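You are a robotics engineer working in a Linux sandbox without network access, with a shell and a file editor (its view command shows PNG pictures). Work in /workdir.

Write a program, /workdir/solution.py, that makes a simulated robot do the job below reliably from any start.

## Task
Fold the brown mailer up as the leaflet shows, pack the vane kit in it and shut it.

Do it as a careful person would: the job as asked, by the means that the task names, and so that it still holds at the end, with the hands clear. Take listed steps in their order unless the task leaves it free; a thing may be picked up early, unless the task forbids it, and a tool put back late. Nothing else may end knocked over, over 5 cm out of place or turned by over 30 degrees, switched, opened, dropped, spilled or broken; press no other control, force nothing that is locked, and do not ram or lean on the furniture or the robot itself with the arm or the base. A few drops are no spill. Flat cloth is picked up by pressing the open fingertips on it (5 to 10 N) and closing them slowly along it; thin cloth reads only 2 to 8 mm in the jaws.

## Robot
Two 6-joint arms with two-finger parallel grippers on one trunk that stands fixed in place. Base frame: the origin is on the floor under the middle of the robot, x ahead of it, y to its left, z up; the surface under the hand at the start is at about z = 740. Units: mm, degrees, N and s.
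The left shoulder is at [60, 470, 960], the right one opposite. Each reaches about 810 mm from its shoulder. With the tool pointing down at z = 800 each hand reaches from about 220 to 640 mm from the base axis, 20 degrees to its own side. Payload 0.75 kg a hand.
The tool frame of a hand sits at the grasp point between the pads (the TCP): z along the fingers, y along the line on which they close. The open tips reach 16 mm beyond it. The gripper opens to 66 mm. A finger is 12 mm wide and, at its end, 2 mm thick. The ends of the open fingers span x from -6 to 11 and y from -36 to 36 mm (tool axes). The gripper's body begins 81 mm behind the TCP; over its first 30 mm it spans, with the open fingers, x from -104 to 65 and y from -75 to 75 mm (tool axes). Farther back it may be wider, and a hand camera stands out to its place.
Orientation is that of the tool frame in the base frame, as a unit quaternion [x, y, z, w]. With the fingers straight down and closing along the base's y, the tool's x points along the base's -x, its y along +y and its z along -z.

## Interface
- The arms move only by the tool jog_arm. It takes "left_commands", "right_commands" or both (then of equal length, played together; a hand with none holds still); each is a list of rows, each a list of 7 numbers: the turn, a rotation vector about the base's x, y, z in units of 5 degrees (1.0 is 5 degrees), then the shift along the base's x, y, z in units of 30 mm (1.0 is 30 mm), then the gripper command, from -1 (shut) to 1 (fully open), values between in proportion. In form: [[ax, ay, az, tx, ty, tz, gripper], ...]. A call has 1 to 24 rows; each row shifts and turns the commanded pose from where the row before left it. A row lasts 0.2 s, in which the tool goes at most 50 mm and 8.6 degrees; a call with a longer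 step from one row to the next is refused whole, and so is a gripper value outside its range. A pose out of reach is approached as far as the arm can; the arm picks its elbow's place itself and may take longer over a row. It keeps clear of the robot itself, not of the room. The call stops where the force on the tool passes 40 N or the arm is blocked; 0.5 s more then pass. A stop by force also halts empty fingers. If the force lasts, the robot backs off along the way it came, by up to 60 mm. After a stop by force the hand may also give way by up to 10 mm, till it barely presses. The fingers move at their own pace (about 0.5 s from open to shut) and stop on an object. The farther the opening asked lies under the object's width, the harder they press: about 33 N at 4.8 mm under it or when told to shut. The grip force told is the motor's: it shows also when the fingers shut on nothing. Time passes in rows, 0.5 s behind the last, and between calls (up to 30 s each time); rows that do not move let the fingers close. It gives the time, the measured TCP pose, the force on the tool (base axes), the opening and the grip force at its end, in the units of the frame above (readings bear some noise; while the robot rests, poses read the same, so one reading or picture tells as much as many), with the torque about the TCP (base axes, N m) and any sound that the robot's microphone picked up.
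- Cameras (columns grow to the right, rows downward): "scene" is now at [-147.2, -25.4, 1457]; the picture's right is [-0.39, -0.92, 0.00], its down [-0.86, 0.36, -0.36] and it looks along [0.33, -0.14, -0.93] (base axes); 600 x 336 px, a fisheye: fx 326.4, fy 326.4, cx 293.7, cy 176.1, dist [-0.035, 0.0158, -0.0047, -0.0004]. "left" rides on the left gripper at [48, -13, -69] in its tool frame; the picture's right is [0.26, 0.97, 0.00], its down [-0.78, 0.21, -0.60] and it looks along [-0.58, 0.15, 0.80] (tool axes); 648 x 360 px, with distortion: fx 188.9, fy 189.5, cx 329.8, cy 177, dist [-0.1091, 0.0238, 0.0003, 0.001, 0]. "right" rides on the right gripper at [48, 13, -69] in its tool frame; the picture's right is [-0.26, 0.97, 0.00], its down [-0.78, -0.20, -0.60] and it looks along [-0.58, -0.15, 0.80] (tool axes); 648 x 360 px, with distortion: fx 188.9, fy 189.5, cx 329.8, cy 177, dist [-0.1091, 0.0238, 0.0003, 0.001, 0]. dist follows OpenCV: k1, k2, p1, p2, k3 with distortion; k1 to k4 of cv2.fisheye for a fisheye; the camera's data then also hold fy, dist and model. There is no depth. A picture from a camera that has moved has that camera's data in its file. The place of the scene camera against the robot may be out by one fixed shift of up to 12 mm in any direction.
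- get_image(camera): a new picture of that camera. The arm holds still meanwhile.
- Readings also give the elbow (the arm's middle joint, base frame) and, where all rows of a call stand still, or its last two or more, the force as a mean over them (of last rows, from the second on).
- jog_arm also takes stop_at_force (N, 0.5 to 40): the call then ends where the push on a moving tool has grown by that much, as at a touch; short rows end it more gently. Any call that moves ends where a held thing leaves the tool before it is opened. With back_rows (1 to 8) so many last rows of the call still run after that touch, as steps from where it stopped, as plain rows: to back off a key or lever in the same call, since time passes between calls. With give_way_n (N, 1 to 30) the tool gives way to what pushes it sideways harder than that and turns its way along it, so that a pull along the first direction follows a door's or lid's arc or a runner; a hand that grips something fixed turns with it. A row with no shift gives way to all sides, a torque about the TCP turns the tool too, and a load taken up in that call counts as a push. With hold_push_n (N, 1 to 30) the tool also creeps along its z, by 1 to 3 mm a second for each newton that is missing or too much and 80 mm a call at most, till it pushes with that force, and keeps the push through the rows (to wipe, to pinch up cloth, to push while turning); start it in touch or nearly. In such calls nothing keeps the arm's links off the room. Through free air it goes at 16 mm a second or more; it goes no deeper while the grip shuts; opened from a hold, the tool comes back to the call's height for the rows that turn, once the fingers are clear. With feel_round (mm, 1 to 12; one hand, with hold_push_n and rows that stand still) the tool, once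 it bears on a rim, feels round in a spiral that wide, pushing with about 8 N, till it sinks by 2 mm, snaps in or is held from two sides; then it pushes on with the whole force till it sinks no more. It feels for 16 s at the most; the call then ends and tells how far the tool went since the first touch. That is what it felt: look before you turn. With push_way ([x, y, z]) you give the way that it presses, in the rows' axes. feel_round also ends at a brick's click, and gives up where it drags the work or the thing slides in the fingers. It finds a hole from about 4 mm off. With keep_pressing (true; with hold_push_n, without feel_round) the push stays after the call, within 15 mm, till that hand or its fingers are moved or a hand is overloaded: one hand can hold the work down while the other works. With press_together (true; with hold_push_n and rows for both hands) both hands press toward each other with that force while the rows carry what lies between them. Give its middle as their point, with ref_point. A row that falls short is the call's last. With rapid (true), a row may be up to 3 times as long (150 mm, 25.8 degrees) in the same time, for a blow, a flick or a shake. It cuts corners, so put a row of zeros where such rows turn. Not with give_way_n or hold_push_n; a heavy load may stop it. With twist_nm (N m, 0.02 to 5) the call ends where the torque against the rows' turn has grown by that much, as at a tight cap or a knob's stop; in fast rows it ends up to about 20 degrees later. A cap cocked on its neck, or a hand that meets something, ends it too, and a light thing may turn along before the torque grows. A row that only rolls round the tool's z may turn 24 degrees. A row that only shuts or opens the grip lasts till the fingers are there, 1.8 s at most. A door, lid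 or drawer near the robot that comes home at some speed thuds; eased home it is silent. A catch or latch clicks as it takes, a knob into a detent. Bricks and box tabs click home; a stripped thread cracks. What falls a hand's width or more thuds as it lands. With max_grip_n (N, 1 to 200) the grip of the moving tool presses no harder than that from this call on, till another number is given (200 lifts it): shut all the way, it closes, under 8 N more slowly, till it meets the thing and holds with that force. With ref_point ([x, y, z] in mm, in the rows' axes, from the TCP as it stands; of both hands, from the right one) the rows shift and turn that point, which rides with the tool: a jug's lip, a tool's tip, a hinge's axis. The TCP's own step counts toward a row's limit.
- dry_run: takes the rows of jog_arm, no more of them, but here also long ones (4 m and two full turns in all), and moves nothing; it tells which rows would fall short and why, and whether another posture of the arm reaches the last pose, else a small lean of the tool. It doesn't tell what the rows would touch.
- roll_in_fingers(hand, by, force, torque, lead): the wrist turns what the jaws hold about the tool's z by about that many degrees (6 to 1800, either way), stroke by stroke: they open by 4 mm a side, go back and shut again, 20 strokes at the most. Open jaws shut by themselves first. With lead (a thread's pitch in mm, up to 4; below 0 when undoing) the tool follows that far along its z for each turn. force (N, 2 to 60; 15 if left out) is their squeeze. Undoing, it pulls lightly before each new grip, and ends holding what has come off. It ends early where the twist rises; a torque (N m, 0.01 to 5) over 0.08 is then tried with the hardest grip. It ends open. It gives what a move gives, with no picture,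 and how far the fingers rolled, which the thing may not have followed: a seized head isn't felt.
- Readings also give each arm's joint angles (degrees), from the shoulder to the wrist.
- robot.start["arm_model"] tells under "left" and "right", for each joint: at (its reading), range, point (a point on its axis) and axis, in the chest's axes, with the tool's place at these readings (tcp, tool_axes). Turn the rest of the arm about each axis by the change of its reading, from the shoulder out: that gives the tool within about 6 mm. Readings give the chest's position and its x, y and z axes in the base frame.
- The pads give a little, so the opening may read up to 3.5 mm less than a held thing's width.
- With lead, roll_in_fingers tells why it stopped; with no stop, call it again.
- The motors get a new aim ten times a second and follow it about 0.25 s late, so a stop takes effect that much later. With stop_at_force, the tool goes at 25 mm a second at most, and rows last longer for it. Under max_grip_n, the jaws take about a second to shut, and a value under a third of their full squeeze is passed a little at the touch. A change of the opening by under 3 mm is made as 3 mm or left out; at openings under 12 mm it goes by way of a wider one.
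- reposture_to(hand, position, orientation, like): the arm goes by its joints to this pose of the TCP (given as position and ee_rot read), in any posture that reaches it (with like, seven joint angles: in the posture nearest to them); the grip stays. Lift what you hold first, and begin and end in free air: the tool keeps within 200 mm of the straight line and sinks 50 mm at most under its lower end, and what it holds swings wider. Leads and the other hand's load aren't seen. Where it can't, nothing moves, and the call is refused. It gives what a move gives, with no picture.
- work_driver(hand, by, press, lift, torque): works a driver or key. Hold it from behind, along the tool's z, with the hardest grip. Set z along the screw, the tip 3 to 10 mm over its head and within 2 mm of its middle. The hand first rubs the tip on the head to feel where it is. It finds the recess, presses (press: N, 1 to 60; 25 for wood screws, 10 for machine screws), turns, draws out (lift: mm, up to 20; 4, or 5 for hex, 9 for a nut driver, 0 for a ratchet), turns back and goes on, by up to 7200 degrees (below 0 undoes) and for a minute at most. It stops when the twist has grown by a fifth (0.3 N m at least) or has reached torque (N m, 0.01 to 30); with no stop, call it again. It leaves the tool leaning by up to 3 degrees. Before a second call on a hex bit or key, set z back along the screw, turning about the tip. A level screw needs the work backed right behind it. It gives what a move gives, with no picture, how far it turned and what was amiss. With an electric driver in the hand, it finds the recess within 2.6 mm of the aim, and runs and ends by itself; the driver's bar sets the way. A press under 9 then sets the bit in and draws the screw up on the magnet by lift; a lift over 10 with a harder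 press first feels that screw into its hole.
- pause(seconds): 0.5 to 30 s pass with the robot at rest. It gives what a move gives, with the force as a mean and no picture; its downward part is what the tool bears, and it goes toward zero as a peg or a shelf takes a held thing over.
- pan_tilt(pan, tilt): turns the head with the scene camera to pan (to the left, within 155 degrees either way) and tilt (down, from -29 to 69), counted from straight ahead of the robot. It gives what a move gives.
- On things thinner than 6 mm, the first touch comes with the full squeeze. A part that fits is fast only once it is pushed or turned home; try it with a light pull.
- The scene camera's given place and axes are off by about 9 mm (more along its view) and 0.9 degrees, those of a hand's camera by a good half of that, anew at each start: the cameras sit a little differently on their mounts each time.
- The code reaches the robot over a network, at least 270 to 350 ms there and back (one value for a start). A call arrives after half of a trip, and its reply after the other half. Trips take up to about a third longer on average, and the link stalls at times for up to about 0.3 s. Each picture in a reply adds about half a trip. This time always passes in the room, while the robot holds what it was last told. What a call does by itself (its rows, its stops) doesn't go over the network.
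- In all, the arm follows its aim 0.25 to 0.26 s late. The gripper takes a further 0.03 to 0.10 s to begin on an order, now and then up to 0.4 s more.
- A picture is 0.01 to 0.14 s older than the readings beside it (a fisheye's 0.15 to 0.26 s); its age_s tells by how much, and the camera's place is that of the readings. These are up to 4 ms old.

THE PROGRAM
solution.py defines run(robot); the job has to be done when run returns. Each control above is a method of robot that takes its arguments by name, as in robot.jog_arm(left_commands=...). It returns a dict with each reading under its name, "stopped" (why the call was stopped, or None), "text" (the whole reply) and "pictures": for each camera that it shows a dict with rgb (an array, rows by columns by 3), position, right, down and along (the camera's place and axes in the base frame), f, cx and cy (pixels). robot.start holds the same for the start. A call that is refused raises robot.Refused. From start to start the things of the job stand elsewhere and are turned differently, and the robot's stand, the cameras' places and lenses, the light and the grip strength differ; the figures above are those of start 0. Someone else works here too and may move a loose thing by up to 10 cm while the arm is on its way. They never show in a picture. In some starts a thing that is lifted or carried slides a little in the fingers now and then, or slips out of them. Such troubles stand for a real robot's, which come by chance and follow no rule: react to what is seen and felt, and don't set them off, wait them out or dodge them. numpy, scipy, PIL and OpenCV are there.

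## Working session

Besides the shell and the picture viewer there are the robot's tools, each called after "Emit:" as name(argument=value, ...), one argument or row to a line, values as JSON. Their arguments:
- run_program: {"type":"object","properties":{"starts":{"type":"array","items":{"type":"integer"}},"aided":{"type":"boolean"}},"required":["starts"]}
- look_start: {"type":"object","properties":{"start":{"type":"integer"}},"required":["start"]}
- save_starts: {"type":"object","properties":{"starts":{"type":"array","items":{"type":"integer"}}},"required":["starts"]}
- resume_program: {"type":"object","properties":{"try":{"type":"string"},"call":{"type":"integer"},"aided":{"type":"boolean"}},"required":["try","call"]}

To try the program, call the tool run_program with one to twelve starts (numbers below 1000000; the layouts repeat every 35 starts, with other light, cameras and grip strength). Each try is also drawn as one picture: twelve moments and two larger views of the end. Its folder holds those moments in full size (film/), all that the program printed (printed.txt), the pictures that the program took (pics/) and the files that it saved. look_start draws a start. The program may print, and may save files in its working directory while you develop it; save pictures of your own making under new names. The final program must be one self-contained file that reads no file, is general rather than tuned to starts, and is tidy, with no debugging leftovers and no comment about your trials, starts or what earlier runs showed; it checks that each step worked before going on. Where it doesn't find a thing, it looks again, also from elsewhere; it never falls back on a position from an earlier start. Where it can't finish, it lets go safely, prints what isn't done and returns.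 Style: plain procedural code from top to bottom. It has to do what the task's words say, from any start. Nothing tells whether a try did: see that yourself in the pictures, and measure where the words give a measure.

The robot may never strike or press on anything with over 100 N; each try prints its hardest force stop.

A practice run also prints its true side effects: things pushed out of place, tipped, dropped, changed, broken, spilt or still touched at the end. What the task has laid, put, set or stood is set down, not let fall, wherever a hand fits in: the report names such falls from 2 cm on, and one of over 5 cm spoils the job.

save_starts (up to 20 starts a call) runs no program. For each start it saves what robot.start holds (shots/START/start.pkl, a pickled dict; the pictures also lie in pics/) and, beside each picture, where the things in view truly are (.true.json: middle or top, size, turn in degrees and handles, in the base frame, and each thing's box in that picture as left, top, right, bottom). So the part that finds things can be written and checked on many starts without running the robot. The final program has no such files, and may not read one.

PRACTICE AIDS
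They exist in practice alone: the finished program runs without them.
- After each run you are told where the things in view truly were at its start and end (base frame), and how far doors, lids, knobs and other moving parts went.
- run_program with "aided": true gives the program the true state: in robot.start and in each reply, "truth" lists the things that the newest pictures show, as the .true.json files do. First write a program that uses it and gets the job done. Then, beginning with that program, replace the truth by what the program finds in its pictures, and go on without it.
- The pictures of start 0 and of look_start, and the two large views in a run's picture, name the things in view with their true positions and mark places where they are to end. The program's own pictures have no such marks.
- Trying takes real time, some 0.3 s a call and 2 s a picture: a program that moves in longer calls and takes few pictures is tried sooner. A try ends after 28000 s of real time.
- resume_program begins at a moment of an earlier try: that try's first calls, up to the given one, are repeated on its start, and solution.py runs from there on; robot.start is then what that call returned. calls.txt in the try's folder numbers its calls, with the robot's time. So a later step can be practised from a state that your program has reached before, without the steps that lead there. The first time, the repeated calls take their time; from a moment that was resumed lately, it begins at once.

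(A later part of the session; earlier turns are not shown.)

```bash
cd /workdir && cat src/c_move.py src/d_prep.py
```

```text
# ---------------------------------------------------------------- moving
# A pose tells where the middle between the fingertips truly is, in the base frame, with the tool's axes, the grip
# and the force to push with. Each joint is sent ahead of its goal by its friction, in the way that it turns.

STIFFNESS = np.array([2.3, 3.0, 4.5, 1.0, 1.8, 0.7])
UP = np.array([0.0, 0.0, 1.0])
OPENING = 66.0

Pose = namedtuple('Pose', 'place axes grip push', defaults=(None, np.zeros(3)))


class Trouble(Exception):
    pass


def axes(heading, tilt=0.0, roll=0.0, lean=0.0):
    """Tool axes: the fingers point tilt degrees off straight down toward heading, and lean degrees to the left of it.
    With no roll they close across the heading and the camera looks along it."""
    return rz(heading) @ rx(lean) @ ry(-tilt) @ rz(roll) @ np.diag([-1.0, 1, -1])


def pose_of(hand, q):
    p, R = forward(hand, q + S['x'][JOINTS[hand]])
    return Pose(p + R @ TIP, R)


def tip_pose(hand):
    return pose_of(hand, joints(hand))


def goal_pose(hand):
    return pose_of(hand, S['goal'][hand])._replace(grip=S['grip'][hand], push=S['push'][hand])


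def joints_for(hand, pose, near=None):
    return inverse(hand, pose.place - pose.axes @ TIP, pose.axes, near) - S['x'][JOINTS[hand]]


def between(a, b, t):
    return Pose(a.place + (b.place - a.place) * t, rotmat(rotvec(b.axes @ a.axes.T) * t) @ a.axes)


def shifted(pose, by):
    return pose._replace(place=pose.place + by)


def levers(hand, q):
    """How far the fingertips go, in mm, for a degree of each joint."""
    return np.array([pose_of(hand, q + 0.01 * e).place - pose_of(hand, q).place for e in np.eye(6)]) / 0.01


def bend_for(hand, q, force):
    """How far each joint has to be sent past its place for the fingertips to push with this force."""
    return np.degrees(levers(hand, q)) / 1000 @ force / STIFFNESS if np.any(force) else np.zeros(6)


def go(robot, left=None, right=None, step=25.0, rest=0, **options):
    """Takes one hand or both through their poses, in step with each other, by at most step mm a row."""
    paths = {h: [goal_pose(h)] + list(p) for h, p in zip(HANDS, (left, right)) if p}
    length = max(len(p) for p in paths.values())
    aims = []
    for i in range(1, length):
        legs = {h: (p[min(i, len(p)) - 1], p[min(i, len(p) - 1)]) for h, p in paths.items()}
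        count = max(max(np.linalg.norm(b.place - a.place) / step, np.linalg.norm(b.push - a.push) / 5,
                        np.linalg.norm(rotvec(b.axes @ a.axes.T)) / min(7.5, 0.7 * step)) for a, b in legs.values())
        count = max(1, int(np.ceil(count - 0.05)))
        shares = np.arange(1, count + 1) / count
        if i == length - 1 and step > 12:
            shares = np.r_[shares[:-1], 1 - 0.3 / count, 1]
        grips = dict(S['grip'])
        for t in shares:
            for h, (a, b) in legs.items():
                q = joints_for(h, between(a, b, t), S['goal'][h])
                S['lead'][h] = np.clip(S['lead'][h] + (q - S['goal'][h]) / 0.12, -1, 1)
                S['goal'][h], S['push'][h] = q, a.push + (b.push - a.push) * t
                if b.grip is not None:
                    S['grip'][h] = grips[h] + (b.grip - grips[h]) * t
                S['sent'][h] = q - (S['trail'][h] * turning(h)).sum(0) + bend_for(h, q, S['push'][h])
            aims.append({h: (*forward(h, S['sent'][h]), S['grip'][h]) for h in paths})
    send(robot, aims + aims[-1:] * rest, options)
    for h in paths:
        if step > 12 and not np.any(S['push'][h]):
            learn_friction(h, 0.4)


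def send(robot, aims, options):
    """Turns aims into rows and plays them. A card that slides off a finger stops a call; the rest is played on."""
    hands = list(aims[0])
    while aims:
        rows, origins = [], []
        for i, aim in enumerate(aims):
            last = aims[i - 1] if i else S['aim']
            steps = {h: np.r_[rotvec(aim[h][1] @ last[h][1].T) / 5, (aim[h][0] - last[h][0]) / 30] for h in hands}
            parts = max(int(max(np.linalg.norm(s[:3]) / 1.7, np.linalg.norm(s[3:]) / 1.65)) + 1 for s in steps.values())
            if len(rows) + parts > 24 or (len(rows) > 12 and len(aims) > 24 and len(aims) - i < 5):
                break
            rows += [{h: [*(steps[h] / parts).round(6).tolist(), float(aim[h][2])] for h in hands}] * parts
            origins += [i] * parts
        S['reply'] = robot.jog_arm(**{h + '_commands': [row[h] for row in rows] for h in hands}, **options)
        fault = S['reply']['stopped'] or next((line for line in S['reply']['text'].splitlines() if 'out of reach' in line), None)
        slipped = fault and re.search(r'row (\d+).*held thing left', S['reply']['text'])
        if slipped:
            S['aim'].update({h: reading(h) for h in hands})
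            aims = aims[origins[int(slipped[1]) - 1]:]
        elif fault:
            for h in hands:
                rest_where_it_is(h)
            raise Trouble(str(fault))
        else:
            S['aim'].update({h: aim[:2] for h, aim in aims[origins[-1]].items()})
            aims = aims[origins[-1] + 1:]


def rest_where_it_is(hand):
    S['aim'][hand] = reading(hand)
    S['goal'][hand] = S['sent'][hand] = joints(hand)
    S['lead'][hand], S['push'][hand] = np.zeros(6), np.zeros(3)


def turning(hand):
    """For each joint, how far it has last turned backward and forward, as shares of one."""
    return (1 + np.outer([-1, 1], S['lead'][hand])) / 2


def learn_friction(hand, gain):
    """After a move through free air, what each joint trails its command by tells its friction and sag."""
    news = np.clip(joints(hand) - S['sent'][hand] - S['trail'][hand], -1.2, 1.2)
    S['trail'][hand] = S['trail'][hand] + gain * news * (turning(hand) > 0.95)


def move(robot, hand, poses, **options):
    go(robot, **{hand: poses}, **options)


def settle(robot, hand, within=2.2, tries=2):
    """Works off what a hand in free air is away from its goal by."""
    goal = goal_pose(hand)
    for _ in range(tries):
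        if np.linalg.norm(tip_pose(hand).place - goal.place) < within:
            return
        learn_friction(hand, 1.0)
        S['goal'][hand] = joints(hand)
        move(robot, hand, [goal], step=5)


def insist(robot, hand, way=None, tries=3, within=1.5, most=25.0):
    """Changes the push of a hand that bears on something till it is at its goal, along one way or altogether."""
    for _ in range(tries):
        goal, q = goal_pose(hand), S['goal'][hand]
        short = goal.place - tip_pose(hand).place
        give = np.array([levers(hand, q).T @ bend_for(hand, q, e) for e in np.eye(3)])
        short = short if way is None else way * (way @ short)
        if np.linalg.norm(short) < within:
            return
        push = goal.push + 0.9 * (np.linalg.solve(give, short) if way is None else short / (way @ give @ way))
        move(robot, hand, [goal._replace(push=push * min(1, most / np.linalg.norm(push)))], step=5)


def posture_for(hand, poses, wrist=0):
    """Joint angles at the first pose, with the wrist bent the way that leaves its joints room through all of them."""
    choices = []
    for flip in [wrist] if wrist else (1, -1):
        q = joints_for(hand, poses[0])
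        way = [np.r_[q[:3], wrap(q[3:] * [1, flip, 1] + np.array([90, 0, 90]) * (1 - flip))]]
        for a, b in zip(poses, poses[1:]):
            for t in (0.25, 0.5, 0.75, 1):
                way.append(joints_for(hand, between(a, b, t), way[-1]))
        room = ([175, 115, 175] - np.abs(np.array(way)[:, 3:] - [0, 10, 0])).min()
        choices.append((min(room, 10), way[0][4] * S['goal'][hand][4] > 0, flip, way[0]))
    return max(choices)[-1]


def reposture(robot, hand, q):
    p, R = forward(hand, q)
    try:
        S['reply'] = robot.reposture_to(hand=hand, position=p.tolist(), orientation=Rotation.from_matrix(R).as_quat().tolist(),
                                        like=np.insert(q * SENSE[hand], 2, 0).tolist())
    except robot.Refused as refusal:
        raise Trouble(str(refusal))
    rest_where_it_is(hand)
    if S['reply']['stopped']:
        raise Trouble(S['reply']['stopped'])
    S['aim'][hand], S['goal'][hand], S['sent'][hand] = (p, R), q, q


def home(hand):
    return Pose(np.array([330.0, 310.0 * SIDE[hand], TABLE + 230]), axes(-30 * SIDE[hand]), 1.0)


def swing(hand, pose, end):
    """A way to a pose along which the joints turn evenly, so that none of them meets its end."""
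    start, first = S['goal'][hand], goal_pose(hand)
    count = int(max(np.abs(end - start).max() / 7.0, np.linalg.norm(pose.place - first.place) / 35)) + 1
    way = [pose_of(hand, start + (end - start) * t)._replace(place=first.place + (pose.place - first.place) * t)
           for t in np.arange(1, count) / count]
    return [p._replace(grip=pose.grip) for p in way] + [pose]


def travel(robot, then=(), wrist=0, **poses):
    """Takes hands through free air to these poses, ready for the ones that follow.
    A wrist that has to bend the other way does so out at the side."""
    ways = {}
    for hand, pose in poses.items():
        end = posture_for(hand, [pose, *then], wrist)
        if end[4] * S['goal'][hand][4] < 0:
            aside = joints_for(hand, home(hand))[:3]
            if np.abs(S['goal'][hand][:3] - aside).max() > 5:
                there = np.r_[aside, S['goal'][hand][3:]]
                move(robot, hand, swing(hand, pose_of(hand, there), there), step=40)
            reposture(robot, hand, np.r_[aside, end[3:]])
        ways[hand] = swing(hand, pose, end)
    go(robot, **ways, step=40)


def backed(pose, by):
    """The pose drawn back along its fingers."""
    return shifted(pose, -by * pose.axes[:, 2])


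def at(x, y, z, heading=0.0, tilt=0.0, roll=0.0, lean=0.0, grip=None, push=(0, 0, 0), finger=(0, 0, 0)):
    """A pose in the mailer's axes. With finger, the point meant lies that far along the jaws toward the given side."""
    origin, turn = mailer_pose()
    R = axes(heading, tilt, roll, lean)
    offset = R[:, 1] * np.sign(R[:, 1] @ finger) * np.linalg.norm(finger)
    return Pose(origin + turn @ ([x, y, z] - offset), turn @ R, grip, turn @ push)


# ---------------------------------------------------------------- looking, pressing, sliding

FIRST_PLACE = np.array([352.0, 0.0, -145.0])
SECOND_PLACE = np.array([327.0, -10.0, -113.0])
WORK_PLACE = np.array([378.0, 0.0, -90.0])
KIT_PLACE = np.array([470.0, -330.0])
VIEWS = ((370, 170, 190, 50, 0, 0, 1), (280, 150, 120, 60, 10, -50, 1), (400, 160, 100, 90, 30, 80, 1),
         (330, 140, 90, 110, 45, 0, -1), (420, 150, 110, 100, 25, -20, -1))


def go_home(robot, *hands):
    """Lifts the hands straight up out of the work, then takes them aside."""
    hands = hands or HANDS
    rise = {h: goal_pose(h)._replace(push=np.zeros(3)) for h in hands}
    go(robot, **{h: [p, shifted(p, UP * np.clip(TABLE + 130 - p.place[2], 0, 110))] for h, p in rise.items()}, step=30)
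    travel(robot, **{h: home(h) for h in hands})


def survey(robot):
    """Finds the mailer with the head's camera, wherever it has got to."""
    for pan, tilt in ((0, 50), (20, 55), (-20, 55), (0, 50)):
        if S.get('head') != (pan, tilt):
            S['reply'], S['head'] = robot.pan_tilt(pan=pan, tilt=tilt), (pan, tilt)
        pic = take(robot, 'scene')
        may_have_moved(8, 3)
        if track(pic) > 0.65 or (find_mailer(pic) > 0.35 and track(pic) > 0.55):
            return pic
    raise Trouble('the mailer is not to be seen')


def calibrate(robot):
    """Looks at the mailer from several postures, which tells each arm's errors."""
    for x, y, z, heading, tilt, roll, wrist in VIEWS:
        travel(robot, wrist=wrist,
               **{h: Pose(np.array([x, y * s, TABLE + z]), axes(-heading * s, tilt, roll * s), 1.0) for h, s in SIDE.items()})
        for hand in HANDS:
            pic = take(robot, hand)
            if hand not in S.setdefault('mounted', set()) and find_mount(pic):
                S['mounted'].add(hand)
            track(pic)


def press(robot, force, **poses):
    """Lowers hands from just above these poses until they bear on what is there with this force."""
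    go(robot, **{h: [shifted(p, 10 * UP)] for h, p in poses.items()})
    free = {h: S['reply'][h + '_ft_force'][2] for h in poses}
    go(robot, **{h: [p, p._replace(push=-0.4 * force * UP)] for h, p in poses.items()}, step=5)
    for _ in range(3):
        short = {h: force - S['reply'][h + '_ft_force'][2] for h in poses}
        if max(np.abs(list(short.values()))) < 4:
            return
        go(robot, **{h: [p._replace(push=S['push'][h] - 0.7 * short[h] * UP)] for h, p in poses.items()}, step=5)


def fingertip(hand, place):
    """Shut fingers on a place, leaning toward their shoulder as far as the reach needs."""
    way = place - shoulder(hand)
    tilt = np.clip((np.hypot(*way[:2]) - 480) / 4.5, 5, 45)
    return Pose(place, axes(np.degrees(np.arctan2(way[1], way[0])), tilt), -1.0)


def slide(robot, **ways):
    """Presses fingertips on the first places of their ways and draws what lies under them along."""
    ways = {h: [fingertip(h, p) for p in way] for h, way in ways.items()}
    press(robot, 15, **{h: way[0] for h, way in ways.items()})
    go(robot, **{h: [p._replace(push=S['push'][h] + 4 * unit(p.place - before.place)) for before, p in zip(way, way[1:])]
                 for h, way in ways.items()}, step=12)
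    ends = {h: way[-1]._replace(place=tip_pose(h).place) for h, way in ways.items()}
    go(robot, **{h: [p, shifted(p, 30 * UP)] for h, p in ends.items()}, step=12)


def look_for_kit(robot):
    """Finds the kit on the table, with the head's camera or else with a hand's."""
    views = [None, ('right', 330, -150), ('right', 480, -200), ('right', 300, -330), ('left', 380, 130)]
    for view in views:
        if view:
            hand, x, y = view
            travel(robot, **{hand: Pose(np.array([x, y, TABLE + 240.0]), axes(-60 * SIDE[hand]), 1.0)})
        kit = find_kit(take(robot, view[0] if view else 'scene'))
        if kit is not None:
            return kit
    raise Trouble('the vane kit is not to be seen')


def clear_table(robot):
    """Slides the kit aside, out of the way of the blank and the hands."""
    for _ in range(5):
        kit = look_for_kit(robot)
        if np.linalg.norm(kit[:2] - KIT_PLACE) < 40:
            return
        above = fingertip('right', np.r_[kit[:2], TABLE + 90])
        travel(robot, right=above._replace(grip=1.0))
        near = find_kit(take(robot, 'right'))
        if near is not None and np.linalg.norm(near[:2] - kit[:2]) < 45:
            move(robot, 'right', [fingertip('right', np.r_[near[:2], TABLE + 60])])
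            way = np.linspace(near[:2], KIT_PLACE, 6)
            slide(robot, right=[np.r_[p, TABLE + KIT[2] + 2] for p in way])
        go_home(robot, 'right')
    raise Trouble('the vane kit could not be moved aside')


def stroke(start, end):
    """The ways of one or two fingertips that take the blank from one place and turn to another, or None."""
    spots = [(s * x, y) for s in (-1, 1) for x, y in ((172, 0), (115, 0), (55, -78), (45, 155), (55, 78), (0, 0))]
    ways = [np.array([np.r_[p[:2], TABLE + CARD + 1] + rz(p[2]) @ [*spot, 0] for p in np.linspace(start, end, 7)])
            for spot in spots]
    far = {h: [np.hypot(*(w - shoulder(h))[:, :2].T).max() if w[:, 0].min() > 255 else 1e3 for w in ways] for h in HANDS}
    if abs(end[2] - start[2]) < 0.1:
        hand = min(HANDS, key=lambda h: far[h][-1])
        return {hand: ways[-1 if far[hand][-1] < 560 else np.argmin(far[hand])]}
    pairs = [((a - b)[:, 1].min(), i, j) for i, a in enumerate(ways) for j, b in enumerate(ways)
             if far['left'][i] < 600 and far['right'][j] < 600]
    apart, i, j = max(pairs, default=(0, 0, 0))
    return {'left': ways[i], 'right': ways[j]} if apart > 150 else None


def square_up(robot, place):
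    """Slides and turns the blank to where both hands reach all its panels."""
    for _ in range(10):
        survey(robot)
        start = S['x'][PLACE].copy()
        off = np.r_[place[:2] - start[:2], wrap(place[2] - start[2])]
        say(robot, f'off {off}')
        if np.hypot(*off[:2]) < 10 and abs(off[2]) < 4:
            return
        turn = np.clip(off[2], -50, 50) if abs(off[2]) > 2.5 and np.hypot(*off[:2]) < 130 else 0
        end = start + [*off[:2], turn]
        ways = stroke(start, end) or stroke(start, start + [*off[:2], 0])
        travel(robot, **{h: fingertip(h, way[0] + 60 * UP) for h, way in ways.items()})
        slide(robot, **ways)
        S['x'][PLACE] = end if len(ways) == 2 else start + [*off[:2], 0]
        may_have_moved(10, 4)
        go_home(robot, *ways)
    raise Trouble('the blank could not be brought square')
```

```bash
cd /workdir && cat src/e_fold.py src/f_ears.py src/g_sides.py
```

```text
# ---------------------------------------------------------------- folding the front and the back

def grip_for(opening):
    return opening / OPENING * 2 - 1


def inward(hand):
    """The heading of a hand that reaches in from its own side of the mailer."""
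    return 90.0 - 90.0 * SIDE[hand]


def taken_along(pose, place):
    """The pose that goes with the mailer if that is put in another place."""
    turn = rz(place[2] - S['x'][PLACE][2])
    return pose._replace(place=np.r_[place[:2], TABLE] + turn @ (pose.place - mailer_pose()[0]), axes=turn @ pose.axes)


def caught_up(hand):
    """The mailer has gone along with the hand that holds it, by as much as that is off its goal across the front wall."""
    across = mailer_pose()[1][:, 1]
    S['x'][PLACE][:2] += across[:2] * (across @ (tip_pose(hand).place - goal_pose(hand).place))


def lift_off(robot, hand, back=60, rise=30):
    """Takes the push off a hand and draws it away."""
    pose = goal_pose(hand)._replace(push=np.zeros(3))
    move(robot, hand, [pose, backed(pose, 15)], step=12)
    move(robot, hand, [shifted(backed(pose, back), rise * UP)])


def wall_pose(hand, name, turn, radius=40.0, lag=0.0, opening=CARD, touch=-4.0, push=0.0, rise=0.0, x=78.0, tilt=None):
    """A hand astride the front or back wall, with its fingertips at this radius from the crease. The hand may lag
    behind the wall's turn; its outer finger then meets the wall touch mm up from its tip. The base may rise from the back."""
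    side = 1 if name == 'back' else -1
    tilt = tilt or 48.5 + 1.5 * side
    origin, frame = mailer_pose()
    wall, plane = [rx(side * (t - 90) - rise) for t in (turn, turn - lag)]
    crease = [-SIDE[hand] * x, 52.5, CARD / 2] + rx(-rise) @ [0, 52.5 * (side - 1), 0]
    point = crease + wall @ [0, side * CARD / 2, radius + touch] + plane @ [0, -side * opening / 2, -touch]
    grip = grip_for(opening) if opening > 12 else -1.0
    return Pose(origin + frame @ point, frame @ plane @ axes(inward(hand), tilt), grip, -push * UP)


def pry_pose(tip, force=0.0, grip=None, opening=OPENING, drag=0.0):
    """The right hand with one fingertip on the base and the other beyond the front wall's edge, tipped over the first."""
    origin, frame = mailer_pose()
    inner = np.array([55, -52.5 + 8 - (OPENING - opening) / 2, CARD])
    return Pose(origin + frame @ (inner - rx(-tip)[:, 1] * opening / 2), frame @ rx(-tip) @ axes(180), grip,
                frame @ [0, drag, -force])


def catch_pose(turn, opening, gap=0.0, push=0.0):
    """The left hand with its outer finger under the front wall's edge."""
    pose = wall_pose('left', 'front', turn, lag=turn - 62, opening=opening, touch=13, push=push, x=60)
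    return shifted(pose, -gap * mailer_pose()[1][:, 1])


def pry_front(robot, deeper=0.0):
    """Raises the front wall off the table. One right fingertip bears on the base, the other pinches the wall's edge
    against it and takes it up by friction while the hand tips over. The left hand waits beside it, catches the wall
    and turns it up. Tells whether it has the wall."""
    later = [taken_along(p, SECOND_PLACE) for p in tipping()]
    later += [taken_along(p, WORK_PLACE) for p in overbending('left', 'front', 145, 40, 60)]
    travel(robot, then=later, left=backed(catch_pose(22, 40, 11), 55))
    travel(robot, then=[pry_pose(0), pry_pose(30)], right=shifted(pry_pose(0, grip=1.0), 60 * UP))
    may_have_moved(3, 1)
    for hand in HANDS:
        print(track(take(robot, hand)), S['x'][PLACE], angle('front'))
    go(robot, right=[shifted(pry_pose(-7), 15 * UP)], left=[catch_pose(22, 40, 11)], step=15)
    for hand in HANDS:
        settle(robot, hand)
    lowest = []
    for tip, rise in ((-7, 5.3), (3, 0)):
        touch = shifted(pry_pose(tip), rise * UP)
        move(robot, 'right', [shifted(touch, 3 * UP), touch, touch._replace(push=-5 * UP)], step=5)
        now = tip_pose('right')
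        lowest.append(now.place[2] - abs(now.axes[2, 1]) * OPENING / 2)
    level = -1.45 - deeper - np.degrees((lowest[1] - lowest[0] - CARD) / OPENING)
    move(robot, 'right', [pry_pose(level, 5), pry_pose(level, 15)], step=3)
    say(robot, f'level {level:.1f} {np.array(lowest)}', hand='right')
    move(robot, 'right', [pry_pose(level, 15, grip_for(53))], rest=1, max_grip_n=10.5)
    say(robot, f"shut {S['reply']['right_gripper_width']} {S['reply']['right_gripper_force']}", hand='right')
    span = S['reply']['right_gripper_width']
    move(robot, 'right', [pry_pose(tip, 15, opening=span, drag=3) for tip in [level, *np.linspace(level + 1, 16, 6)]], step=6)
    caught_up('right')
    say(robot, f"up {S['reply']['right_gripper_width']} {S['reply']['right_gripper_force']}", S['watch'], hand='right')
    move(robot, 'left', [catch_pose(21, 16, 3), catch_pose(21, 11)], rest=1, step=5)
    say(robot, f"shut {S['reply']['left_gripper_width']} {S['reply']['right_gripper_width']}", S['watch'], hand='left')
    move(robot, 'right', [pry_pose(16, 3, 1.0, 64)], rest=2, max_grip_n=200)
    lift_off(robot, 'right', 60, 20)
    say(robot, f"off {S['reply']['left_gripper_width']}", S['watch'], hand='left')
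    if S['reply']['left_gripper_width'] > 2:
        move(robot, 'left', [catch_pose(t, CARD + (62 - t) / 5, push=4) for t in (32, 42, 52, 62)], step=6)
        say(robot, f"shut {S['reply']['left_gripper_width']}", S['watch'], hand='left')
        if 1 < S['reply']['left_gripper_width'] < 6:
            expect('front', 62, 3)
            return True
    move(robot, 'left', [goal_pose('left')._replace(grip=grip_for(20))])
    lift_off(robot, 'left', 50, 0)
    expect('front', 5, 4)
    may_have_moved(8, 4)
    return False


def carry(robot, hand, place):
    """The hand that holds the mailer takes it along the table to another place."""
    pose = goal_pose(hand)._replace(push=np.zeros(3))
    move(robot, hand, [taken_along(pose, p) for p in np.linspace(S['x'][PLACE], place, 5)], step=10)
    S['x'][PLACE] = place
    may_have_moved(3, 3)


def tipping():
    return [wall_pose('left', 'front', 62 - 0.35 * rise, push=2, rise=rise, x=60) for rise in np.linspace(0, 82, 8)]


def tip_base(robot):
    """The left hand tips the base up while the right hand holds the back wall down, which bends the back crease."""
    holder = at(55, 70, CARD + 2, 180, 35, -90, 30, grip=-1.0)
    travel(robot, then=[holder], right=shifted(holder, 60 * UP))
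    press(robot, 18, right=holder)
    say(robot, 'held', S['watch'], hand='right')
    S['lying'] = 'back'
    expect('back', 82, 3)
    move(robot, 'left', tipping(), step=12)
    S['reply'] = robot.pause(seconds=8)
    say(robot, 'up', S['watch'], hand='left')
    move(robot, 'left', tipping()[:3:-1], step=15)
    lift_off(robot, 'right', 30, 30)
    go_home(robot, 'right')
    S['lying'] = 'base'
    expect('back', 42, 6)
    move(robot, 'left', tipping()[3::-1], step=15)
    say(robot, 'down', S['watch'], hand='left')


def overbending(hand, name, degrees, radius, x):
    """The hand turns a wall in its jaws till it leans over the base; then the wall swivels on between the fingertips."""
    way = []
    for turn in [75, 90, 105, 120] + list(np.linspace(120, degrees, 4)[1:]):
        lag = max(turn - 122, 0)
        pose = wall_pose(hand, name, turn, radius, lag, CARD + 10 * np.sin(np.radians(lag)), 0, (turn - 50) / 5.5, x=x)
        way.append(pose._replace(grip=-1.0))
    return way


def overbend(robot, hand, name, degrees, x, seconds):
    """Bends the wall that is in the jaws far past upright and keeps it there, so that it stays upright afterwards."""
    move(robot, hand, overbending(hand, name, degrees, 44, x)[:2], step=10)
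    say(robot, f"upright {S['reply'][hand + '_gripper_width']}", S['watch'], hand=hand)
    radius = tip_pose(hand).place[2] - TABLE - CARD / 2
    caught_up(hand)
    way = overbending(hand, name, degrees, radius, x)
    move(robot, hand, way[2:4], step=8)
    say(robot, f"{S['reply'][hand + '_gripper_width']}", S['watch'], hand=hand)
    for p in way[4:]:
        move(robot, hand, [p], step=6, max_grip_n=13)
        say(robot, f"{S['reply'][hand + '_gripper_width']} {S['reply'][hand + '_gripper_force']}", S['watch'], hand=hand)
    for _ in range(2):
        insist(robot, hand, UP, 1, most=24)
        say(robot, f"insist {S['push'][hand]} {S['reply'][hand + '_gripper_width']}", S['watch'], hand=hand)
    S['reply'] = robot.pause(seconds=seconds)
    say(robot, 'held', S['watch'], hand=hand)
    expect(name, 0.7 * (degrees - 20), 5)
    move(robot, hand, [p._replace(push=p.push / 3) for p in way[-2:1:-1]] + [wall_pose(hand, name, 92, radius, x=x)], step=10)
    say(robot, 'back', S['watch'], hand=hand)
    move(robot, hand, [wall_pose(hand, name, 90, radius, x=x)._replace(grip=grip_for(28))], rest=1, max_grip_n=200)
    say(robot, 'open', S['watch'], hand=hand)
    lift_off(robot, hand, 50, 20)
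    may_have_moved(6, 3)


def grasp_wall(robot, hand, name, x):
    first = np.clip(angle(name), 52, 90)
    astride = wall_pose(hand, name, first, x=x)._replace(grip=grip_for(44))
    travel(robot, then=overbending(hand, name, 145, 40, x), **{hand: backed(astride, 80)})
    may_have_moved(2, 1)
    print(track(take(robot, hand)))
    astride = wall_pose(hand, name, min(first, angle(name)), 46, lag=min(angle(name) - first, 0), touch=8, x=x)
    move(robot, hand, [backed(astride, 60)._replace(grip=grip_for(44)), astride._replace(grip=grip_for(44))], step=15)
    settle(robot, hand)
    say(robot, 'round', S['watch'], hand=hand)
    move(robot, hand, [astride], rest=3)
    say(robot, f"shut {S['reply'][hand + '_gripper_width']}", S['watch'], hand=hand)
    move(robot, hand, [wall_pose(hand, name, max(first, 60), 46, push=4, x=x)], step=8)


# ---------------------------------------------------------------- the ears

def holding(hand, opening=CARD, turn=90.0, push=0.0):
    return wall_pose(hand, 'front', turn, 28, opening=CARD, push=push, x=36, tilt=38)._replace(grip=grip_for(opening))


def hold(robot, hand):
    """Takes the front wall deep in the jaws and bears down on it, which keeps the mailer still and that wall upright."""
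    turn = np.clip(angle('front'), 70, 90)
    travel(robot, then=[holding(hand)], **{hand: backed(holding(hand, 40, turn), 75)})
    may_have_moved(2, 1)
    print(track(take(robot, hand)), S['x'][PLACE], angle('front'))
    move(robot, hand, [backed(holding(hand, 40, turn), 50), holding(hand, 30, turn)], step=15)
    settle(robot, hand)
    move(robot, hand, [holding(hand, 0, turn)], rest=1, max_grip_n=200)
    move(robot, hand, [holding(hand, 0, push=6)], step=6)
    say(robot, f"hold {S['reply'][hand + '_gripper_width']}", ['front'], hand=hand)
    expect('front', 90, 1.5)
    may_have_moved(2, 1)


# a flap's turn; the sweeping fingertip's radius, distance from the flap and height over an ear's foot; swing, opening
SWEEP = ((0, 36, 15, 14, 28, 40), (0, 36, 4, 14, 28, 40), (25, 36, 3, 14, 20, 40), (55, 33, 4, 16, 8, 40), (90, 27, 3, 22, 0, 40),
         (115, 23, 2, 25, 0, 34), (135, 21, 1.5, 25, 0, 24), (155, 20, 1.5, 25, 0, 14), (172, 19, 1.5, 25, 0, 0))


def flap_way(hand, flap):
    """One finger sweeps an ear or a wing round its crease while the other comes up behind the panel that it hangs on;
    then the jaws pinch both."""
    s, w = -SIDE[hand], -1 if flap == 'front ear' else 1
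    way = []
    for turn, radius, off, height, swing, opening in SWEEP:
        crease, tilt = 84.9, 49 + min(turn, 90) / 15
        if flap == 'front ear':
            tilt, swing = 45, 0
        elif flap == 'wing':
            crease, tilt, radius, height = 77.1, 62, min(radius, 33), 112
        c, n = np.cos(np.radians(turn)), np.sin(np.radians(turn))
        x, y = crease + radius * c + off * n, 52.5 - radius * n + off * c
        way.append(at(s * x, w * y, height, inward(hand) + s * swing, tilt, grip=grip_for(opening),
                      finger=(0, -w * max(opening, 6) / 2, 0)))
    return way


def fold_flap(robot, hand, flap, seconds):
    name = f'{hand} {flap}'
    wall = PANELS[name][0]
    way = flap_way(hand, flap)
    travel(robot, then=way, **{hand: shifted(backed(way[0], 50), 20 * UP)})
    print(track(take(robot, hand)), S['x'][PLACE], angle(wall), angle(name))
    way = flap_way(hand, flap)
    move(robot, hand, [backed(way[0], 35), way[0]], step=15)
    W = [wall, name]
    for part in (way[1:5], way[5:]):
        move(robot, hand, part, step=6)
        say(robot, f"{S['reply'][hand + '_gripper_width']}", W, hand=hand)
    if seconds:
        S['reply'] = robot.pause(seconds=seconds)
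    expect(name, 92, 8)
    move(robot, hand, way[-2:3:-1] + [backed(way[4], 25)], step=10)
    move(robot, hand, [backed(way[4], 60)])
    say(robot, 'done', W, hand=hand)


def let_go(robot, hand):
    move(robot, hand, [holding(hand, 0), holding(hand, 26)], rest=1)
    move(robot, hand, [backed(holding(hand, 26), 55)], step=15)
    expect('front', 86, 3)
    may_have_moved(3, 2)


# ---------------------------------------------------------------- the side walls

# outer wall, top and inner wall; the leading fingertip's place along the inner wall and off it; lean, opening, tilt
ROLL = ((15, 6, 5, 35, 15, 45, 0, 8), (32, 10, 9, 34, 7, 45, 0, 18), (52, 14, 12, 32, 3, 45, 0, 30),
        (72, 18, 16, 31, 3, 45, 20, 38), (88, 28, 16, 31, 3, 45, 44, 38), (90, 55, 15, 31, 4, 38, 48, 38),
        (90, 74, 16, 32, 4.5, 30, 50, 38), (90, 88, 32, 34, 4.5, 15, 46, 38), (90, 88, 57, 35, 3, 4, 34, 38))


def side_pose(hand, x, z, lean, opening, tilt):
    """A hand that closes across its side wall, with its leading fingertip at this place."""
    origin, frame = mailer_pose()
    s = -SIDE[hand]
    turn = ry(s * lean)
    place = [s * x, tilt / 3, z] + turn @ [s * opening / 2, 0, 0]
    return Pose(origin + frame @ place, frame @ turn @ axes(90, tilt), grip_for(opening) if opening > 12 else -1.0)


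def roll_way(hand):
    """One finger takes the side up and over the ears while the other comes to lie outside; then the jaws pinch it home."""
    way = []
    for outer, top, inner, along, off, *rest in ROLL:
        turns = np.radians(np.cumsum([outer, top, inner, -90]))
        x, z = [88.3, CARD / 2] + np.array([np.cos(turns), np.sin(turns)]) @ [53, 6.9, along, off]
        way.append(side_pose(hand, x, z, *rest))
    return way


def heeled(hand, pose, degrees):
    """The pose of a hand that holds the mailer, when that is tipped over the base's edge on this hand's side."""
    origin, frame = mailer_pose()
    pivot = origin + frame @ [-SIDE[hand] * 88.3, 0, 0]
    turn = rotmat(-SIDE[hand] * degrees * frame[:, 1])
    return Pose(pivot + turn @ (pose.place - pivot), turn @ pose.axes, pose.grip)


def roll_side(robot, hand):
    holder = OTHER[hand]
    names = [f'{hand} {part}' for part in ('outer', 'top', 'inner')]
    W = names + [f'{hand} front ear', f'{hand} back ear', 'front', 'back']
    travel(robot, then=roll_way(hand), **{hand: side_pose(hand, 235, 70, 45, 0, 0)})
    print(track(take(robot, hand)), S['x'][PLACE])
    level, way = goal_pose(holder), roll_way(hand)
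    go(robot, **{holder: [heeled(holder, level, d) for d in (0, 5, 10)],
                 hand: [side_pose(hand, 235, z, 45, 0, 0) for z in (50, 30, 13)]}, step=10)
    take(robot, hand)
    say(robot, 'heeled', W, hand=hand)
    move(robot, hand, [side_pose(hand, 184, 13, 45, 0, 0)], step=10)
    say(robot, 'under', W, hand=hand)
    move(robot, hand, way[:1], step=8)
    go(robot, **{holder: [heeled(holder, level, 5), level], hand: [way[0], way[1]]}, step=8)
    say(robot, 'level', W, hand=hand)
    move(robot, hand, way[2:-1], step=6)
    say(robot, f"{S['reply'][hand + '_gripper_width']}", W, hand=hand)
    def tell(tag): say(robot, f"{tag} {S['reply'][hand + '_gripper_width']} {S['reply'][hand + '_gripper_force']} {[l for l in S['reply']['text'].splitlines() if 'click' in l or 'sound' in l]}", W[:5], hand=hand)
    way += [side_pose(hand, 68, 24, 0, 24, 38), side_pose(hand, 80.5, 25, 0, 9.5, 38)]
    move(robot, hand, way[-3:-1], step=6); tell('')
    move(robot, hand, way[-1:], step=4, rest=1); tell('pinch')
    for grip in (14, 10, 7):
        move(robot, hand, way[-1:], rest=1, max_grip_n=grip); tell(grip)
        move(robot, hand, [way[-1]._replace(push=-12 * UP)], step=4); tell('down')
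        if robot.truth[names[1]]['now'] > 85: break
    take(robot, holder)
    for name in names:
        expect(name, 90, 2)
    move(robot, hand, [way[-1]._replace(grip=grip_for(26))], rest=2, max_grip_n=200)
    say(robot, 'open', W, hand=hand)
    move(robot, hand, [shifted(goal_pose(hand), 60 * UP)])
    say(robot, 'off', W, hand=hand)
```

```bash
cd /workdir && cat src/h_pack.py src/i_lid.py src/z_dev.py; echo ------; cat fake.py; echo -----; cat tr.py; echo ----; cat ov.py; echo ---; cat off.py
```

```text
# ---------------------------------------------------------------- the kit

def seat_tabs(robot, hand):
    """Presses on a side wall's top, which drives its tabs into the slots."""
    s = -SIDE[hand]
    top = at(s * 83.5, -4, 57, inward(hand), 4, 0, -16 * s, grip=-1.0)
    travel(robot, then=[top], **{hand: shifted(top, [-25, 0, 50])})
    press(robot, 24, **{hand: top})
    say(robot, 'pressed', [f'{hand} top', f'{hand} inner'], hand=hand)
    S['reply'] = robot.pause(seconds=4)
    say(robot, 'pressed', [f'{hand} top', f'{hand} inner'], hand=hand)
    lift_off(robot, hand, 40, 0)
    say(robot, 'off', [f'{hand} top', f'{hand} inner'], hand=hand)


def steady(robot, hand, force=13):
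    """Bears on the outer edge of a side wall's top, which keeps the mailer still and leaves its inside free."""
    def top():
        return at(-SIDE[hand] * 83, -5, 61, inward(hand), 62, grip=grip_for(60))

    travel(robot, then=[top()], **{hand: shifted(backed(top(), 40), 20 * UP)})
    may_have_moved(2, 1)
    print(track(take(robot, hand)), S['x'][PLACE])
    move(robot, hand, [shifted(top(), 12 * UP)], step=13)
    settle(robot, hand, 1.2)
    press(robot, force, **{hand: top()})
    say(robot, 'steady', [f'{hand} top'], hand=hand)


def kit_pose(kit, height, grip=1.0):
    """The right hand over the kit, closing across its width."""
    heading = 90 + wrap(kit[2] - 90, 180)
    return Pose(np.r_[kit[:2], TABLE + height], axes(heading, 15), grip)


def pick_kit(robot):
    kit = look_for_kit(robot)
    travel(robot, then=[kit_pose(kit, 10), packing(4, 15)], right=kit_pose(kit, 90))
    kit = find_kit(take(robot, 'right'))
    print(kit, robot.truth.get('vane kit'))
    move(robot, 'right', [kit_pose(kit, 45)])
    settle(robot, 'right', 1.5)
    move(robot, 'right', [kit_pose(kit, 10)], step=13)
    settle(robot, 'right')
    move(robot, 'right', [kit_pose(kit, 10, -1.0)], rest=1, max_grip_n=15)
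    say(robot, f"kit {S['reply']['right_gripper_width']}", hand='right')
    move(robot, 'right', [kit_pose(kit, 100, -1.0)], step=15)


def packing(y, z, grip=None, lean=5):
    return at(8, y, z, 180, 15, 0, -lean, grip=grip)


def pack_kit(robot):
    pick_kit(robot)
    over = packing(-25, 100, -1.0)
    travel(robot, then=[over, packing(4, 15)], right=shifted(over, [0, -200, 0]))
    move(robot, 'right', [over])
    say(robot, f"over {S['reply']['right_gripper_width']}", ['lid', 'back'], hand='right')
    take(robot, 'right')
    move(robot, 'right', [packing(-20, 78), packing(3, 72)], step=13)
    settle(robot, 'right')
    say(robot, 'above', ['lid', 'back'], hand='right')
    move(robot, 'right', [packing(3, 15), packing(3, 15)._replace(push=-3 * UP)], step=8)
    say(robot, f"down {robot.truth.get('vane kit')}", ['lid', 'back'], hand='right')
    move(robot, 'right', [packing(3, 15, grip_for(56))], rest=1, max_grip_n=200)
    move(robot, 'right', [packing(3, 40), packing(-3, 62), packing(-25, 85)], step=12)
    say(robot, f"out {robot.truth.get('vane kit')}", ['lid', 'back'], hand='right')


# ---------------------------------------------------------------- the lid

def fold_wing(robot, hand):
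    """The other hand holds the lid from above meanwhile."""
    holder = OTHER[hand]

    def astride(opening, rise=0):
        return at(SIDE[holder] * (12 - rise / 2), 52.5, 143 + rise, inward(holder), 20 + rise / 4, grip=grip_for(opening))

    travel(robot, then=[astride(0)], **{holder: astride(44, 80)})
    may_have_moved(2, 1)
    print(track(take(robot, holder)), S['x'][PLACE], angle('back'), angle('lid'))
    move(robot, holder, [astride(44, 75), astride(36)], step=15)
    settle(robot, holder)
    move(robot, holder, [astride(0)], rest=2)
    move(robot, holder, [astride(0)._replace(push=-5 * UP)], step=6)
    say(robot, f"lid held {S['reply'][holder + '_gripper_width']}", ['back', 'lid', 'tuck'], hand=holder)
    fold_flap(robot, hand, 'wing', 0)
    move(robot, holder, [astride(0), astride(30)], rest=1)
    move(robot, holder, [astride(30, 80)], step=15)
    may_have_moved(3, 2)


def on_tuck(x, lid, tuck, radius, off, turn, grip=None, push=0.0):
    """A pose at this radius on the tuck flap and this far off its outer face, for given bends of lid and flap."""
    origin, frame = mailer_pose()
    turns = np.radians(np.cumsum([90 + lid, tuck, -90]))
    ways = np.array([0 * turns, np.cos(turns), np.sin(turns)])
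    return Pose(origin + frame @ ([x, 53, 54.25] + ways @ [101.6, radius, off]), frame @ turn, grip, -push * frame @ ways[:, 2])


def tuck_grip(lid, tuck, opening=0.0, radius=19.0, tilt=17.0):
    return on_tuck(-19, lid, tuck, radius, 0, rx(lid + tuck) @ axes(180, tilt), grip_for(opening))


def bend_tuck(robot):
    """The right hand takes the tuck flap from above and turns it forward while the lid leans back."""
    W = ['back', 'lid', 'tuck']
    bends = [(0, 0), (-3, 25), (-10, 50), (-20, 75), (-32, 100), (-42, 116), (-50, 130)]
    travel(robot, then=[tuck_grip(*b) for b in bends], right=tuck_grip(0, 0, 44, 75, 32))
    print(track(take(robot, 'right')), S['x'][PLACE], angle('back'), angle('lid'))
    move(robot, 'right', [tuck_grip(0, 0, 44, 65, 30), tuck_grip(0, 0, 36)], step=15)
    settle(robot, 'right')
    move(robot, 'right', [tuck_grip(0, 0)], rest=2)
    say(robot, f"{S['reply']['right_gripper_width']}", W, hand='right')
    for b in bends[1:]:
        move(robot, 'right', [tuck_grip(*b)], step=8)
        say(robot, f"{S['reply']['right_gripper_width']} {S['reply']['right_torque']}", W, hand='right')
    S['reply'] = robot.pause(seconds=8)
    move(robot, 'right', [tuck_grip(*b) for b in ((-35, 108), (-22, 88), (-12, 76))], step=10)
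    say(robot, f"{S['reply']['right_gripper_width']}", W, hand='right')
    move(robot, 'right', [tuck_grip(-12, 76, 24)], rest=1)
    move(robot, 'right', [tuck_grip(-12, 76, 24, 62)], step=12)
    say(robot, 'free', W, hand='right')


# the lid's bend; how far from the tuck flap the rear fingertip bears on it; the hand's turn, opening and push
SHUT = ((-8, 20, 0, 66, 0), (20, 20, 0, 66, 0), (42, 21, 0, 66, 0), (53, 26, 0, 64, 1), (53, 30, 0, 50, 2), (55, 31, 12, 44, 2),
        (58, 32, 23, 39, 3), (68, 32, 27, 38, 5), (76, 32, 19, 37, 6), (78, 31, 10, 60, 6), (84, 28, 3, 60, 6))


def over_lid(lid, inset, turn, opening, push=0.0, tilt=17.0):
    """The right hand astride the corner between lid and tuck flap, with its rear fingertip on the lid."""
    origin, frame = mailer_pose()
    place = [-15, 53, 54.25] + rx(lid) @ [0, CARD / 2, 101.6 - inset] + rx(turn) @ [0, -opening / 2, 1.5]
    return Pose(origin + frame @ place, frame @ rx(turn) @ axes(180, tilt), grip_for(opening), -push * UP)


def shut_lid(robot):
    """One finger brings the lid down while the other keeps the tuck flap bent so far that it goes in behind the front wall."""
    W = ['front', 'lid', 'tuck']
    travel(robot, then=[over_lid(*row) for row in SHUT], right=shifted(over_lid(0, 20, 0, 66, tilt=32), 70 * UP))
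    print(track(take(robot, 'right')), S['x'][PLACE], angle('back'), angle('lid'))
    first = min(angle('lid'), 0) - 10
    move(robot, 'right', [shifted(over_lid(first, 20, 0, 66, tilt=32), 62 * UP), over_lid(first, 20, 0, 66)], step=15)
    way = [over_lid(*row) for row in SHUT if row[0] > first]
    move(robot, 'right', way[:-7], step=10)
    say(robot, 'low', W, hand='right')
    for p in way[-7:]:
        move(robot, 'right', [p], step=6)
        say(robot, f"{local('left')} {S['reply']['right_gripper_width']}", W, hand='right')
    press(robot, 12, right=over_lid(90, 28, 3, 60))
    say(robot, 'pressed', W, hand='right')
    S['reply'] = robot.pause(seconds=8)
    lift_off(robot, 'right', 40, 0)
    say(robot, 'free', W, hand='right')
    for name, value in (('lid', 88), ('tuck', 90)):
        expect(name, value, 4)

import pickle, copy, glob
class Log:
    def __init__(s,robot):
        s.r=robot; s.start=robot.start; s.Refused=robot.Refused; s.log=[('start',{},s.strip(robot.start))]; s.tag=''; s.n=0; s.truth={}; s.note(robot.start)
    def note(s,r):
        if 'truth' in r: s.truth=s.truth|{t['name'].replace('brown mailer ','').replace('wall top','top').replace(' wall','').replace('lid wing','wing').replace(' flap',''):t for t in r['truth']}
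    def strip(s,r):
        d={k:v for k,v in r.items() if k!='pictures'}
        d['pictures']={c:{k:(v if k!='rgb' else cv2.imencode('.png',v[:,:,::-1])[1]) for k,v in p.items()} for c,p in r.get('pictures',{}).items()}
        return d
    def __getattr__(s,n):
        def f(**k):
            st=copy.deepcopy({a:b for a,b in S.items() if a!='reply'})
            if s.log: s.log[-1][2]['after']=st
            r=getattr(s.r,n)(**k); d=s.strip(r); d['tag']=s.tag; s.n+=1; d['n']=s.n; d['S']=st; s.log.append((n,k,d)); s.note(r)
            if r.get('stopped'): print(f'[{s.n}] STOP',r['stopped'][:90])
            for l in r.get('text','').splitlines():
                if re.search('click|thud|sound|hear|crack',l): print(f'[{s.n}] SOUND',l)
            return r
        return f
    def save(s):
        s.log[-1][2]['after']=copy.deepcopy({a:b for a,b in S.items() if a!='reply'})
        pickle.dump(s.log,open('log.pkl','wb'))
np.set_printoptions(precision=1,suppress=True,linewidth=170)
def resume(robot,run,call):
    L=pickle.load(open(sorted(glob.glob(f'/workdir/runs/{run:03d}_*' if isinstance(run,int) else '/workdir/runs/'+run))[-1]+'/log.pkl','rb'))
    i=[j for j,e in enumerate(L) if e[2].get('n')==call][0]
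    S['lying']='base'; S.update(L[i][2]['after']); S.update({k:v for k,v in L[i][2]['S'].items() if k in ('goal','lead','grip','push','sent')}); S['reply']=[e[2] for e in L[:i+1] if 'left_position' in e[2]][-1]
    robot.log=[e for e in L[:i+1]]; robot.n=call
    for e in robot.log: e[2]['pictures']={}
def local(hand):
    o,R=mailer_pose(); return R.T@(tip_pose(hand)[0]-o)
def say(robot,msg='',names=(),hand=None):
    T=robot.truth; m=T.get('brown mailer')
    s=f'[{robot.n}] {msg} '+' '.join(f"{''.join(w[0] for w in n.split()) if ' ' in n else n}={T[n]['now']:.0f}" for n in names if n in T)
    if m: s+=" M%.0f,%.0f,%.0f,%.0f"%(*m['centre'][:2],m['yaw'],m['tilt'])
    if hand: s+=f" tip{local(hand)} lag{mailer_pose()[1].T@(tip_pose(hand)[0]-goal_pose(hand)[0])} F{S['reply'][hand+'_ft_force']}"
    print(s)
def run(robot):
    robot=Log(robot)
    try: main(robot)
    except Trouble as e: print('TROUBLE',e)
    finally: robot.save()
def cheat(robot):
    for n in CREASES:
        if n in robot.truth: expect(n,robot.truth[n]['now'],1.0)
------
"""python3 fake.py eN.py [x0]: plays main() on a perfect robot, and lists the tightest spots between say() marks."""
import sys,glob
from clear import *
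import clear
G=clear.__dict__
for f in sorted(glob.glob('/workdir/src/[d-y]_*.py')): exec(open(f).read(),G)
exec(open(sys.argv[1]).read(),G)
globals().update({k:v for k,v in G.items() if k not in globals()})
worst={}
def note(k,v,what=''):
    if v<worst.get(k,(1e9,))[0]: worst[k]=(v,what)
def inspect(moving):
    C={h:cloud(goal_pose(h),S['grip'][h]) for h in HANDS}
    M=mailer_cloud(dict(zip(CREASES,S['x'][ANGLES])),4.)
    M={n:v for n,v in M.items() if v[:,2].max()>746}
    g=gaps({k:v[::2] for k,v in C['left'].items()},C['right'],40) if np.linalg.norm(goal_pose('left').place-goal_pose('right').place)<350 else []
    if g: note('hands',g[0][0],g[0][1]+'/'+g[0][2])
    for h in moving:
        q=S['goal'][h]; p,_=forward(h,q)
        note(h[0]+'.joint',min(175-abs(q[3]),175-abs(q[5]),126-q[4],q[4]+105,3*(70-q[1]),2*(q[2]-2)),str(q.round().astype(int)))
        note(h[0]+'.sing',abs(q[4])*1.5)
        for k,v in C[h].items():
            note(h[0]+'.chest',chest(v)+15,k)
            if k not in('tip','finger'): note(h[0]+'.table',v[:,2].min()-742+5,k)
        g=gaps({k:v[::2] for k,v in C[h].items() if k not in('tip','finger')},M,20)
        if g: note(h[0]+'.box',g[0][0]+5,g[0][1]+'/'+g[0][2])
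def go(robot,left=None,right=None,step=25.,rest=0,**o):
    paths={h:[goal_pose(h)]+list(p) for h,p in zip(HANDS,(left,right)) if p}
    for i in range(1,max(len(p) for p in paths.values())):
        legs={h:(p[min(i,len(p))-1],p[min(i,len(p)-1)]) for h,p in paths.items()}
        n=1+int(max(max(np.linalg.norm(b.place-a.place)/20,np.linalg.norm(rotvec(b.axes@a.axes.T))/8) for a,b in legs.values()))
        for t in np.arange(1,n+1)/n:
            for h,(a,b) in legs.items():
                want=between(a,b,t); S['goal'][h]=joints_for(h,want,S['goal'][h]); S['push'][h]=b.push
                if np.linalg.norm(goal_pose(h).place-want.place)>1: note(h[0]+'.reach',-1)
                if b.grip is not None: S['grip'][h]=b.grip if a.grip is None else a.grip+(b.grip-a.grip)*t
            inspect(paths)
    S['reply']=dict(S['reply'])
    for h in paths: S['reply'][h+'_gripper_force']=0; S['reply'][h+'_ft_force']=-S['push'][h]*1.8; S['reply'][h+'_gripper_width']=max(33*(1+S['grip'][h]),G.get('WIDTH',0))
def reposture(robot,hand,q):
    a=S['goal'][hand].copy(); print('   reposture',hand,q.round())
    for t in np.linspace(0,1,12): S['goal'][hand]=a+(q-a)*t; inspect([hand])
    worst.pop(hand[0]+'.sing',None)
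def say(robot,msg='',names=(),hand=None):
    s=' '.join(f'{k}={v:.0f}{w and ":"+w}' for k,(v,w) in worst.items() if v<(35 if k=='hands' else 20))
    if s: print(f'{msg[:20]:20s}',s)
    worst.clear()
def resume(robot,run,call,**ang):
    for h in HANDS: S['goal'][h]=joints_for(h,home(h))
    S['x'][PLACE]=eval(sys.argv[2]) if len(sys.argv)>2 else WORK_PLACE
    for k,v in G.get('FAKE',{}).items():
        for c in CREASES:
            if c==k or c.endswith(' '+k) and k not in('front','back'): expect(c,v,1)
nop=lambda *a,**k: 1.0
class R:
    truth={}; n=0
    def __getattr__(s,n): return lambda **k: S['reply']
G.update(local=nop,look_for_kit=lambda r:np.array([476,-335,-155.]),find_kit=lambda *a:np.array([476,-335,-155.]),find_mount=nop,go=go,reposture=reposture,say=say,resume=resume,take=nop,track=nop,survey=nop,cheat=nop,insist=nop,settle=nop,square_up=nop,measure=nop,joints=lambda h:S['goal'][h],print=lambda *a:0)
G['main'](R()); say(None,'end')
-----
import pickle,sys,glob
L=pickle.load(open(glob.glob(f'/workdir/runs/{int(sys.argv[1]):03d}_*')[0]+'/log.pkl','rb'))
a,b=int(sys.argv[2]),int(sys.argv[3]); names=sys.argv[4].split(',')
for n,k,d in L:
    if a<=d.get('n',0)<=b and 'truth' in d:
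        T={t['name'].replace('brown mailer ','').replace('wall top','top').replace(' wall','').replace('lid wing','wing').replace(' flap',''):t for t in d['truth']}
        print(d['n'],n,d.get('time_s'),{x:T[x]['now'] for x in names if x in T},d.get('left_gripper_width'),d.get('right_gripper_width'),d.get('left_ft_force'),d.get('right_ft_force'),[l for l in d['text'].splitlines() if 'sound' in l or 'click' in l])
----
import sys
from off import *
L=load(int(sys.argv[1])); ns=[int(a) for a in sys.argv[2].split(',')]; ims=[]
for r,pic in shots(L):
    if r['n'] in ns:
        im=cv2.imdecode(r['pictures'][pic['name']]['rgb'],1); k=2 if len(ns)<3 else 1
        im=cv2.resize(im,None,fx=k,fy=k,interpolation=cv2.INTER_CUBIC)
        for x,col in ((S['x'],(0,0,255)),(r['after']['x'],(0,200,0))):
            for u in silhouette(pic,x)[2]: cv2.circle(im,tuple(np.round((u+.5)*k-.5).astype(int).tolist()),k-1,col,-1)
        M=np.zeros((360*k,648*k,3),np.uint8); M[:im.shape[0],:im.shape[1]]=im; ims.append(M)
if len(ims)>2:
    ims+=[ims[0]*0]*(len(ims)%2); ims=[np.hstack(ims[i:i+2]) for i in range(0,len(ims),2)]
cv2.imwrite('v/m.png',np.vstack(ims))
---
import pickle,glob,copy
for f in ('a_kin','b_see','c_move'): exec(open(f'/workdir/src/{f}.py').read())
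np.set_printoptions(precision=1,suppress=True,linewidth=170)
def load(run):
    L=pickle.load(open(sorted(glob.glob(f'/workdir/runs/{run:03d}_*' if isinstance(run,int) else '/workdir/runs/'+run))[-1]+'/log.pkl','rb'))
    return L
def truth_of(r): return {t['name'].replace('brown mailer ','').replace('wall top','top').replace(' wall','').replace('lid wing','wing').replace(' flap',''):t for t in r.get('truth',[])}
def shots(L,cam=None):
    last=None
    for n,k,r in L:
        if 'left_position' in r: last=r
        for c,p in r['pictures'].items():
            if n!='get_image' or (cam and c not in cam): continue
            S.clear(); S.update(copy.deepcopy(r['S'])); S['reply']=last
            q=dict(p,rgb=cv2.imdecode(p['rgb'],1)[:,:,::-1].copy())
            class R:
                def get_image(camera): return {'pictures':{c:q}}
            yield r,take(R,c)
```

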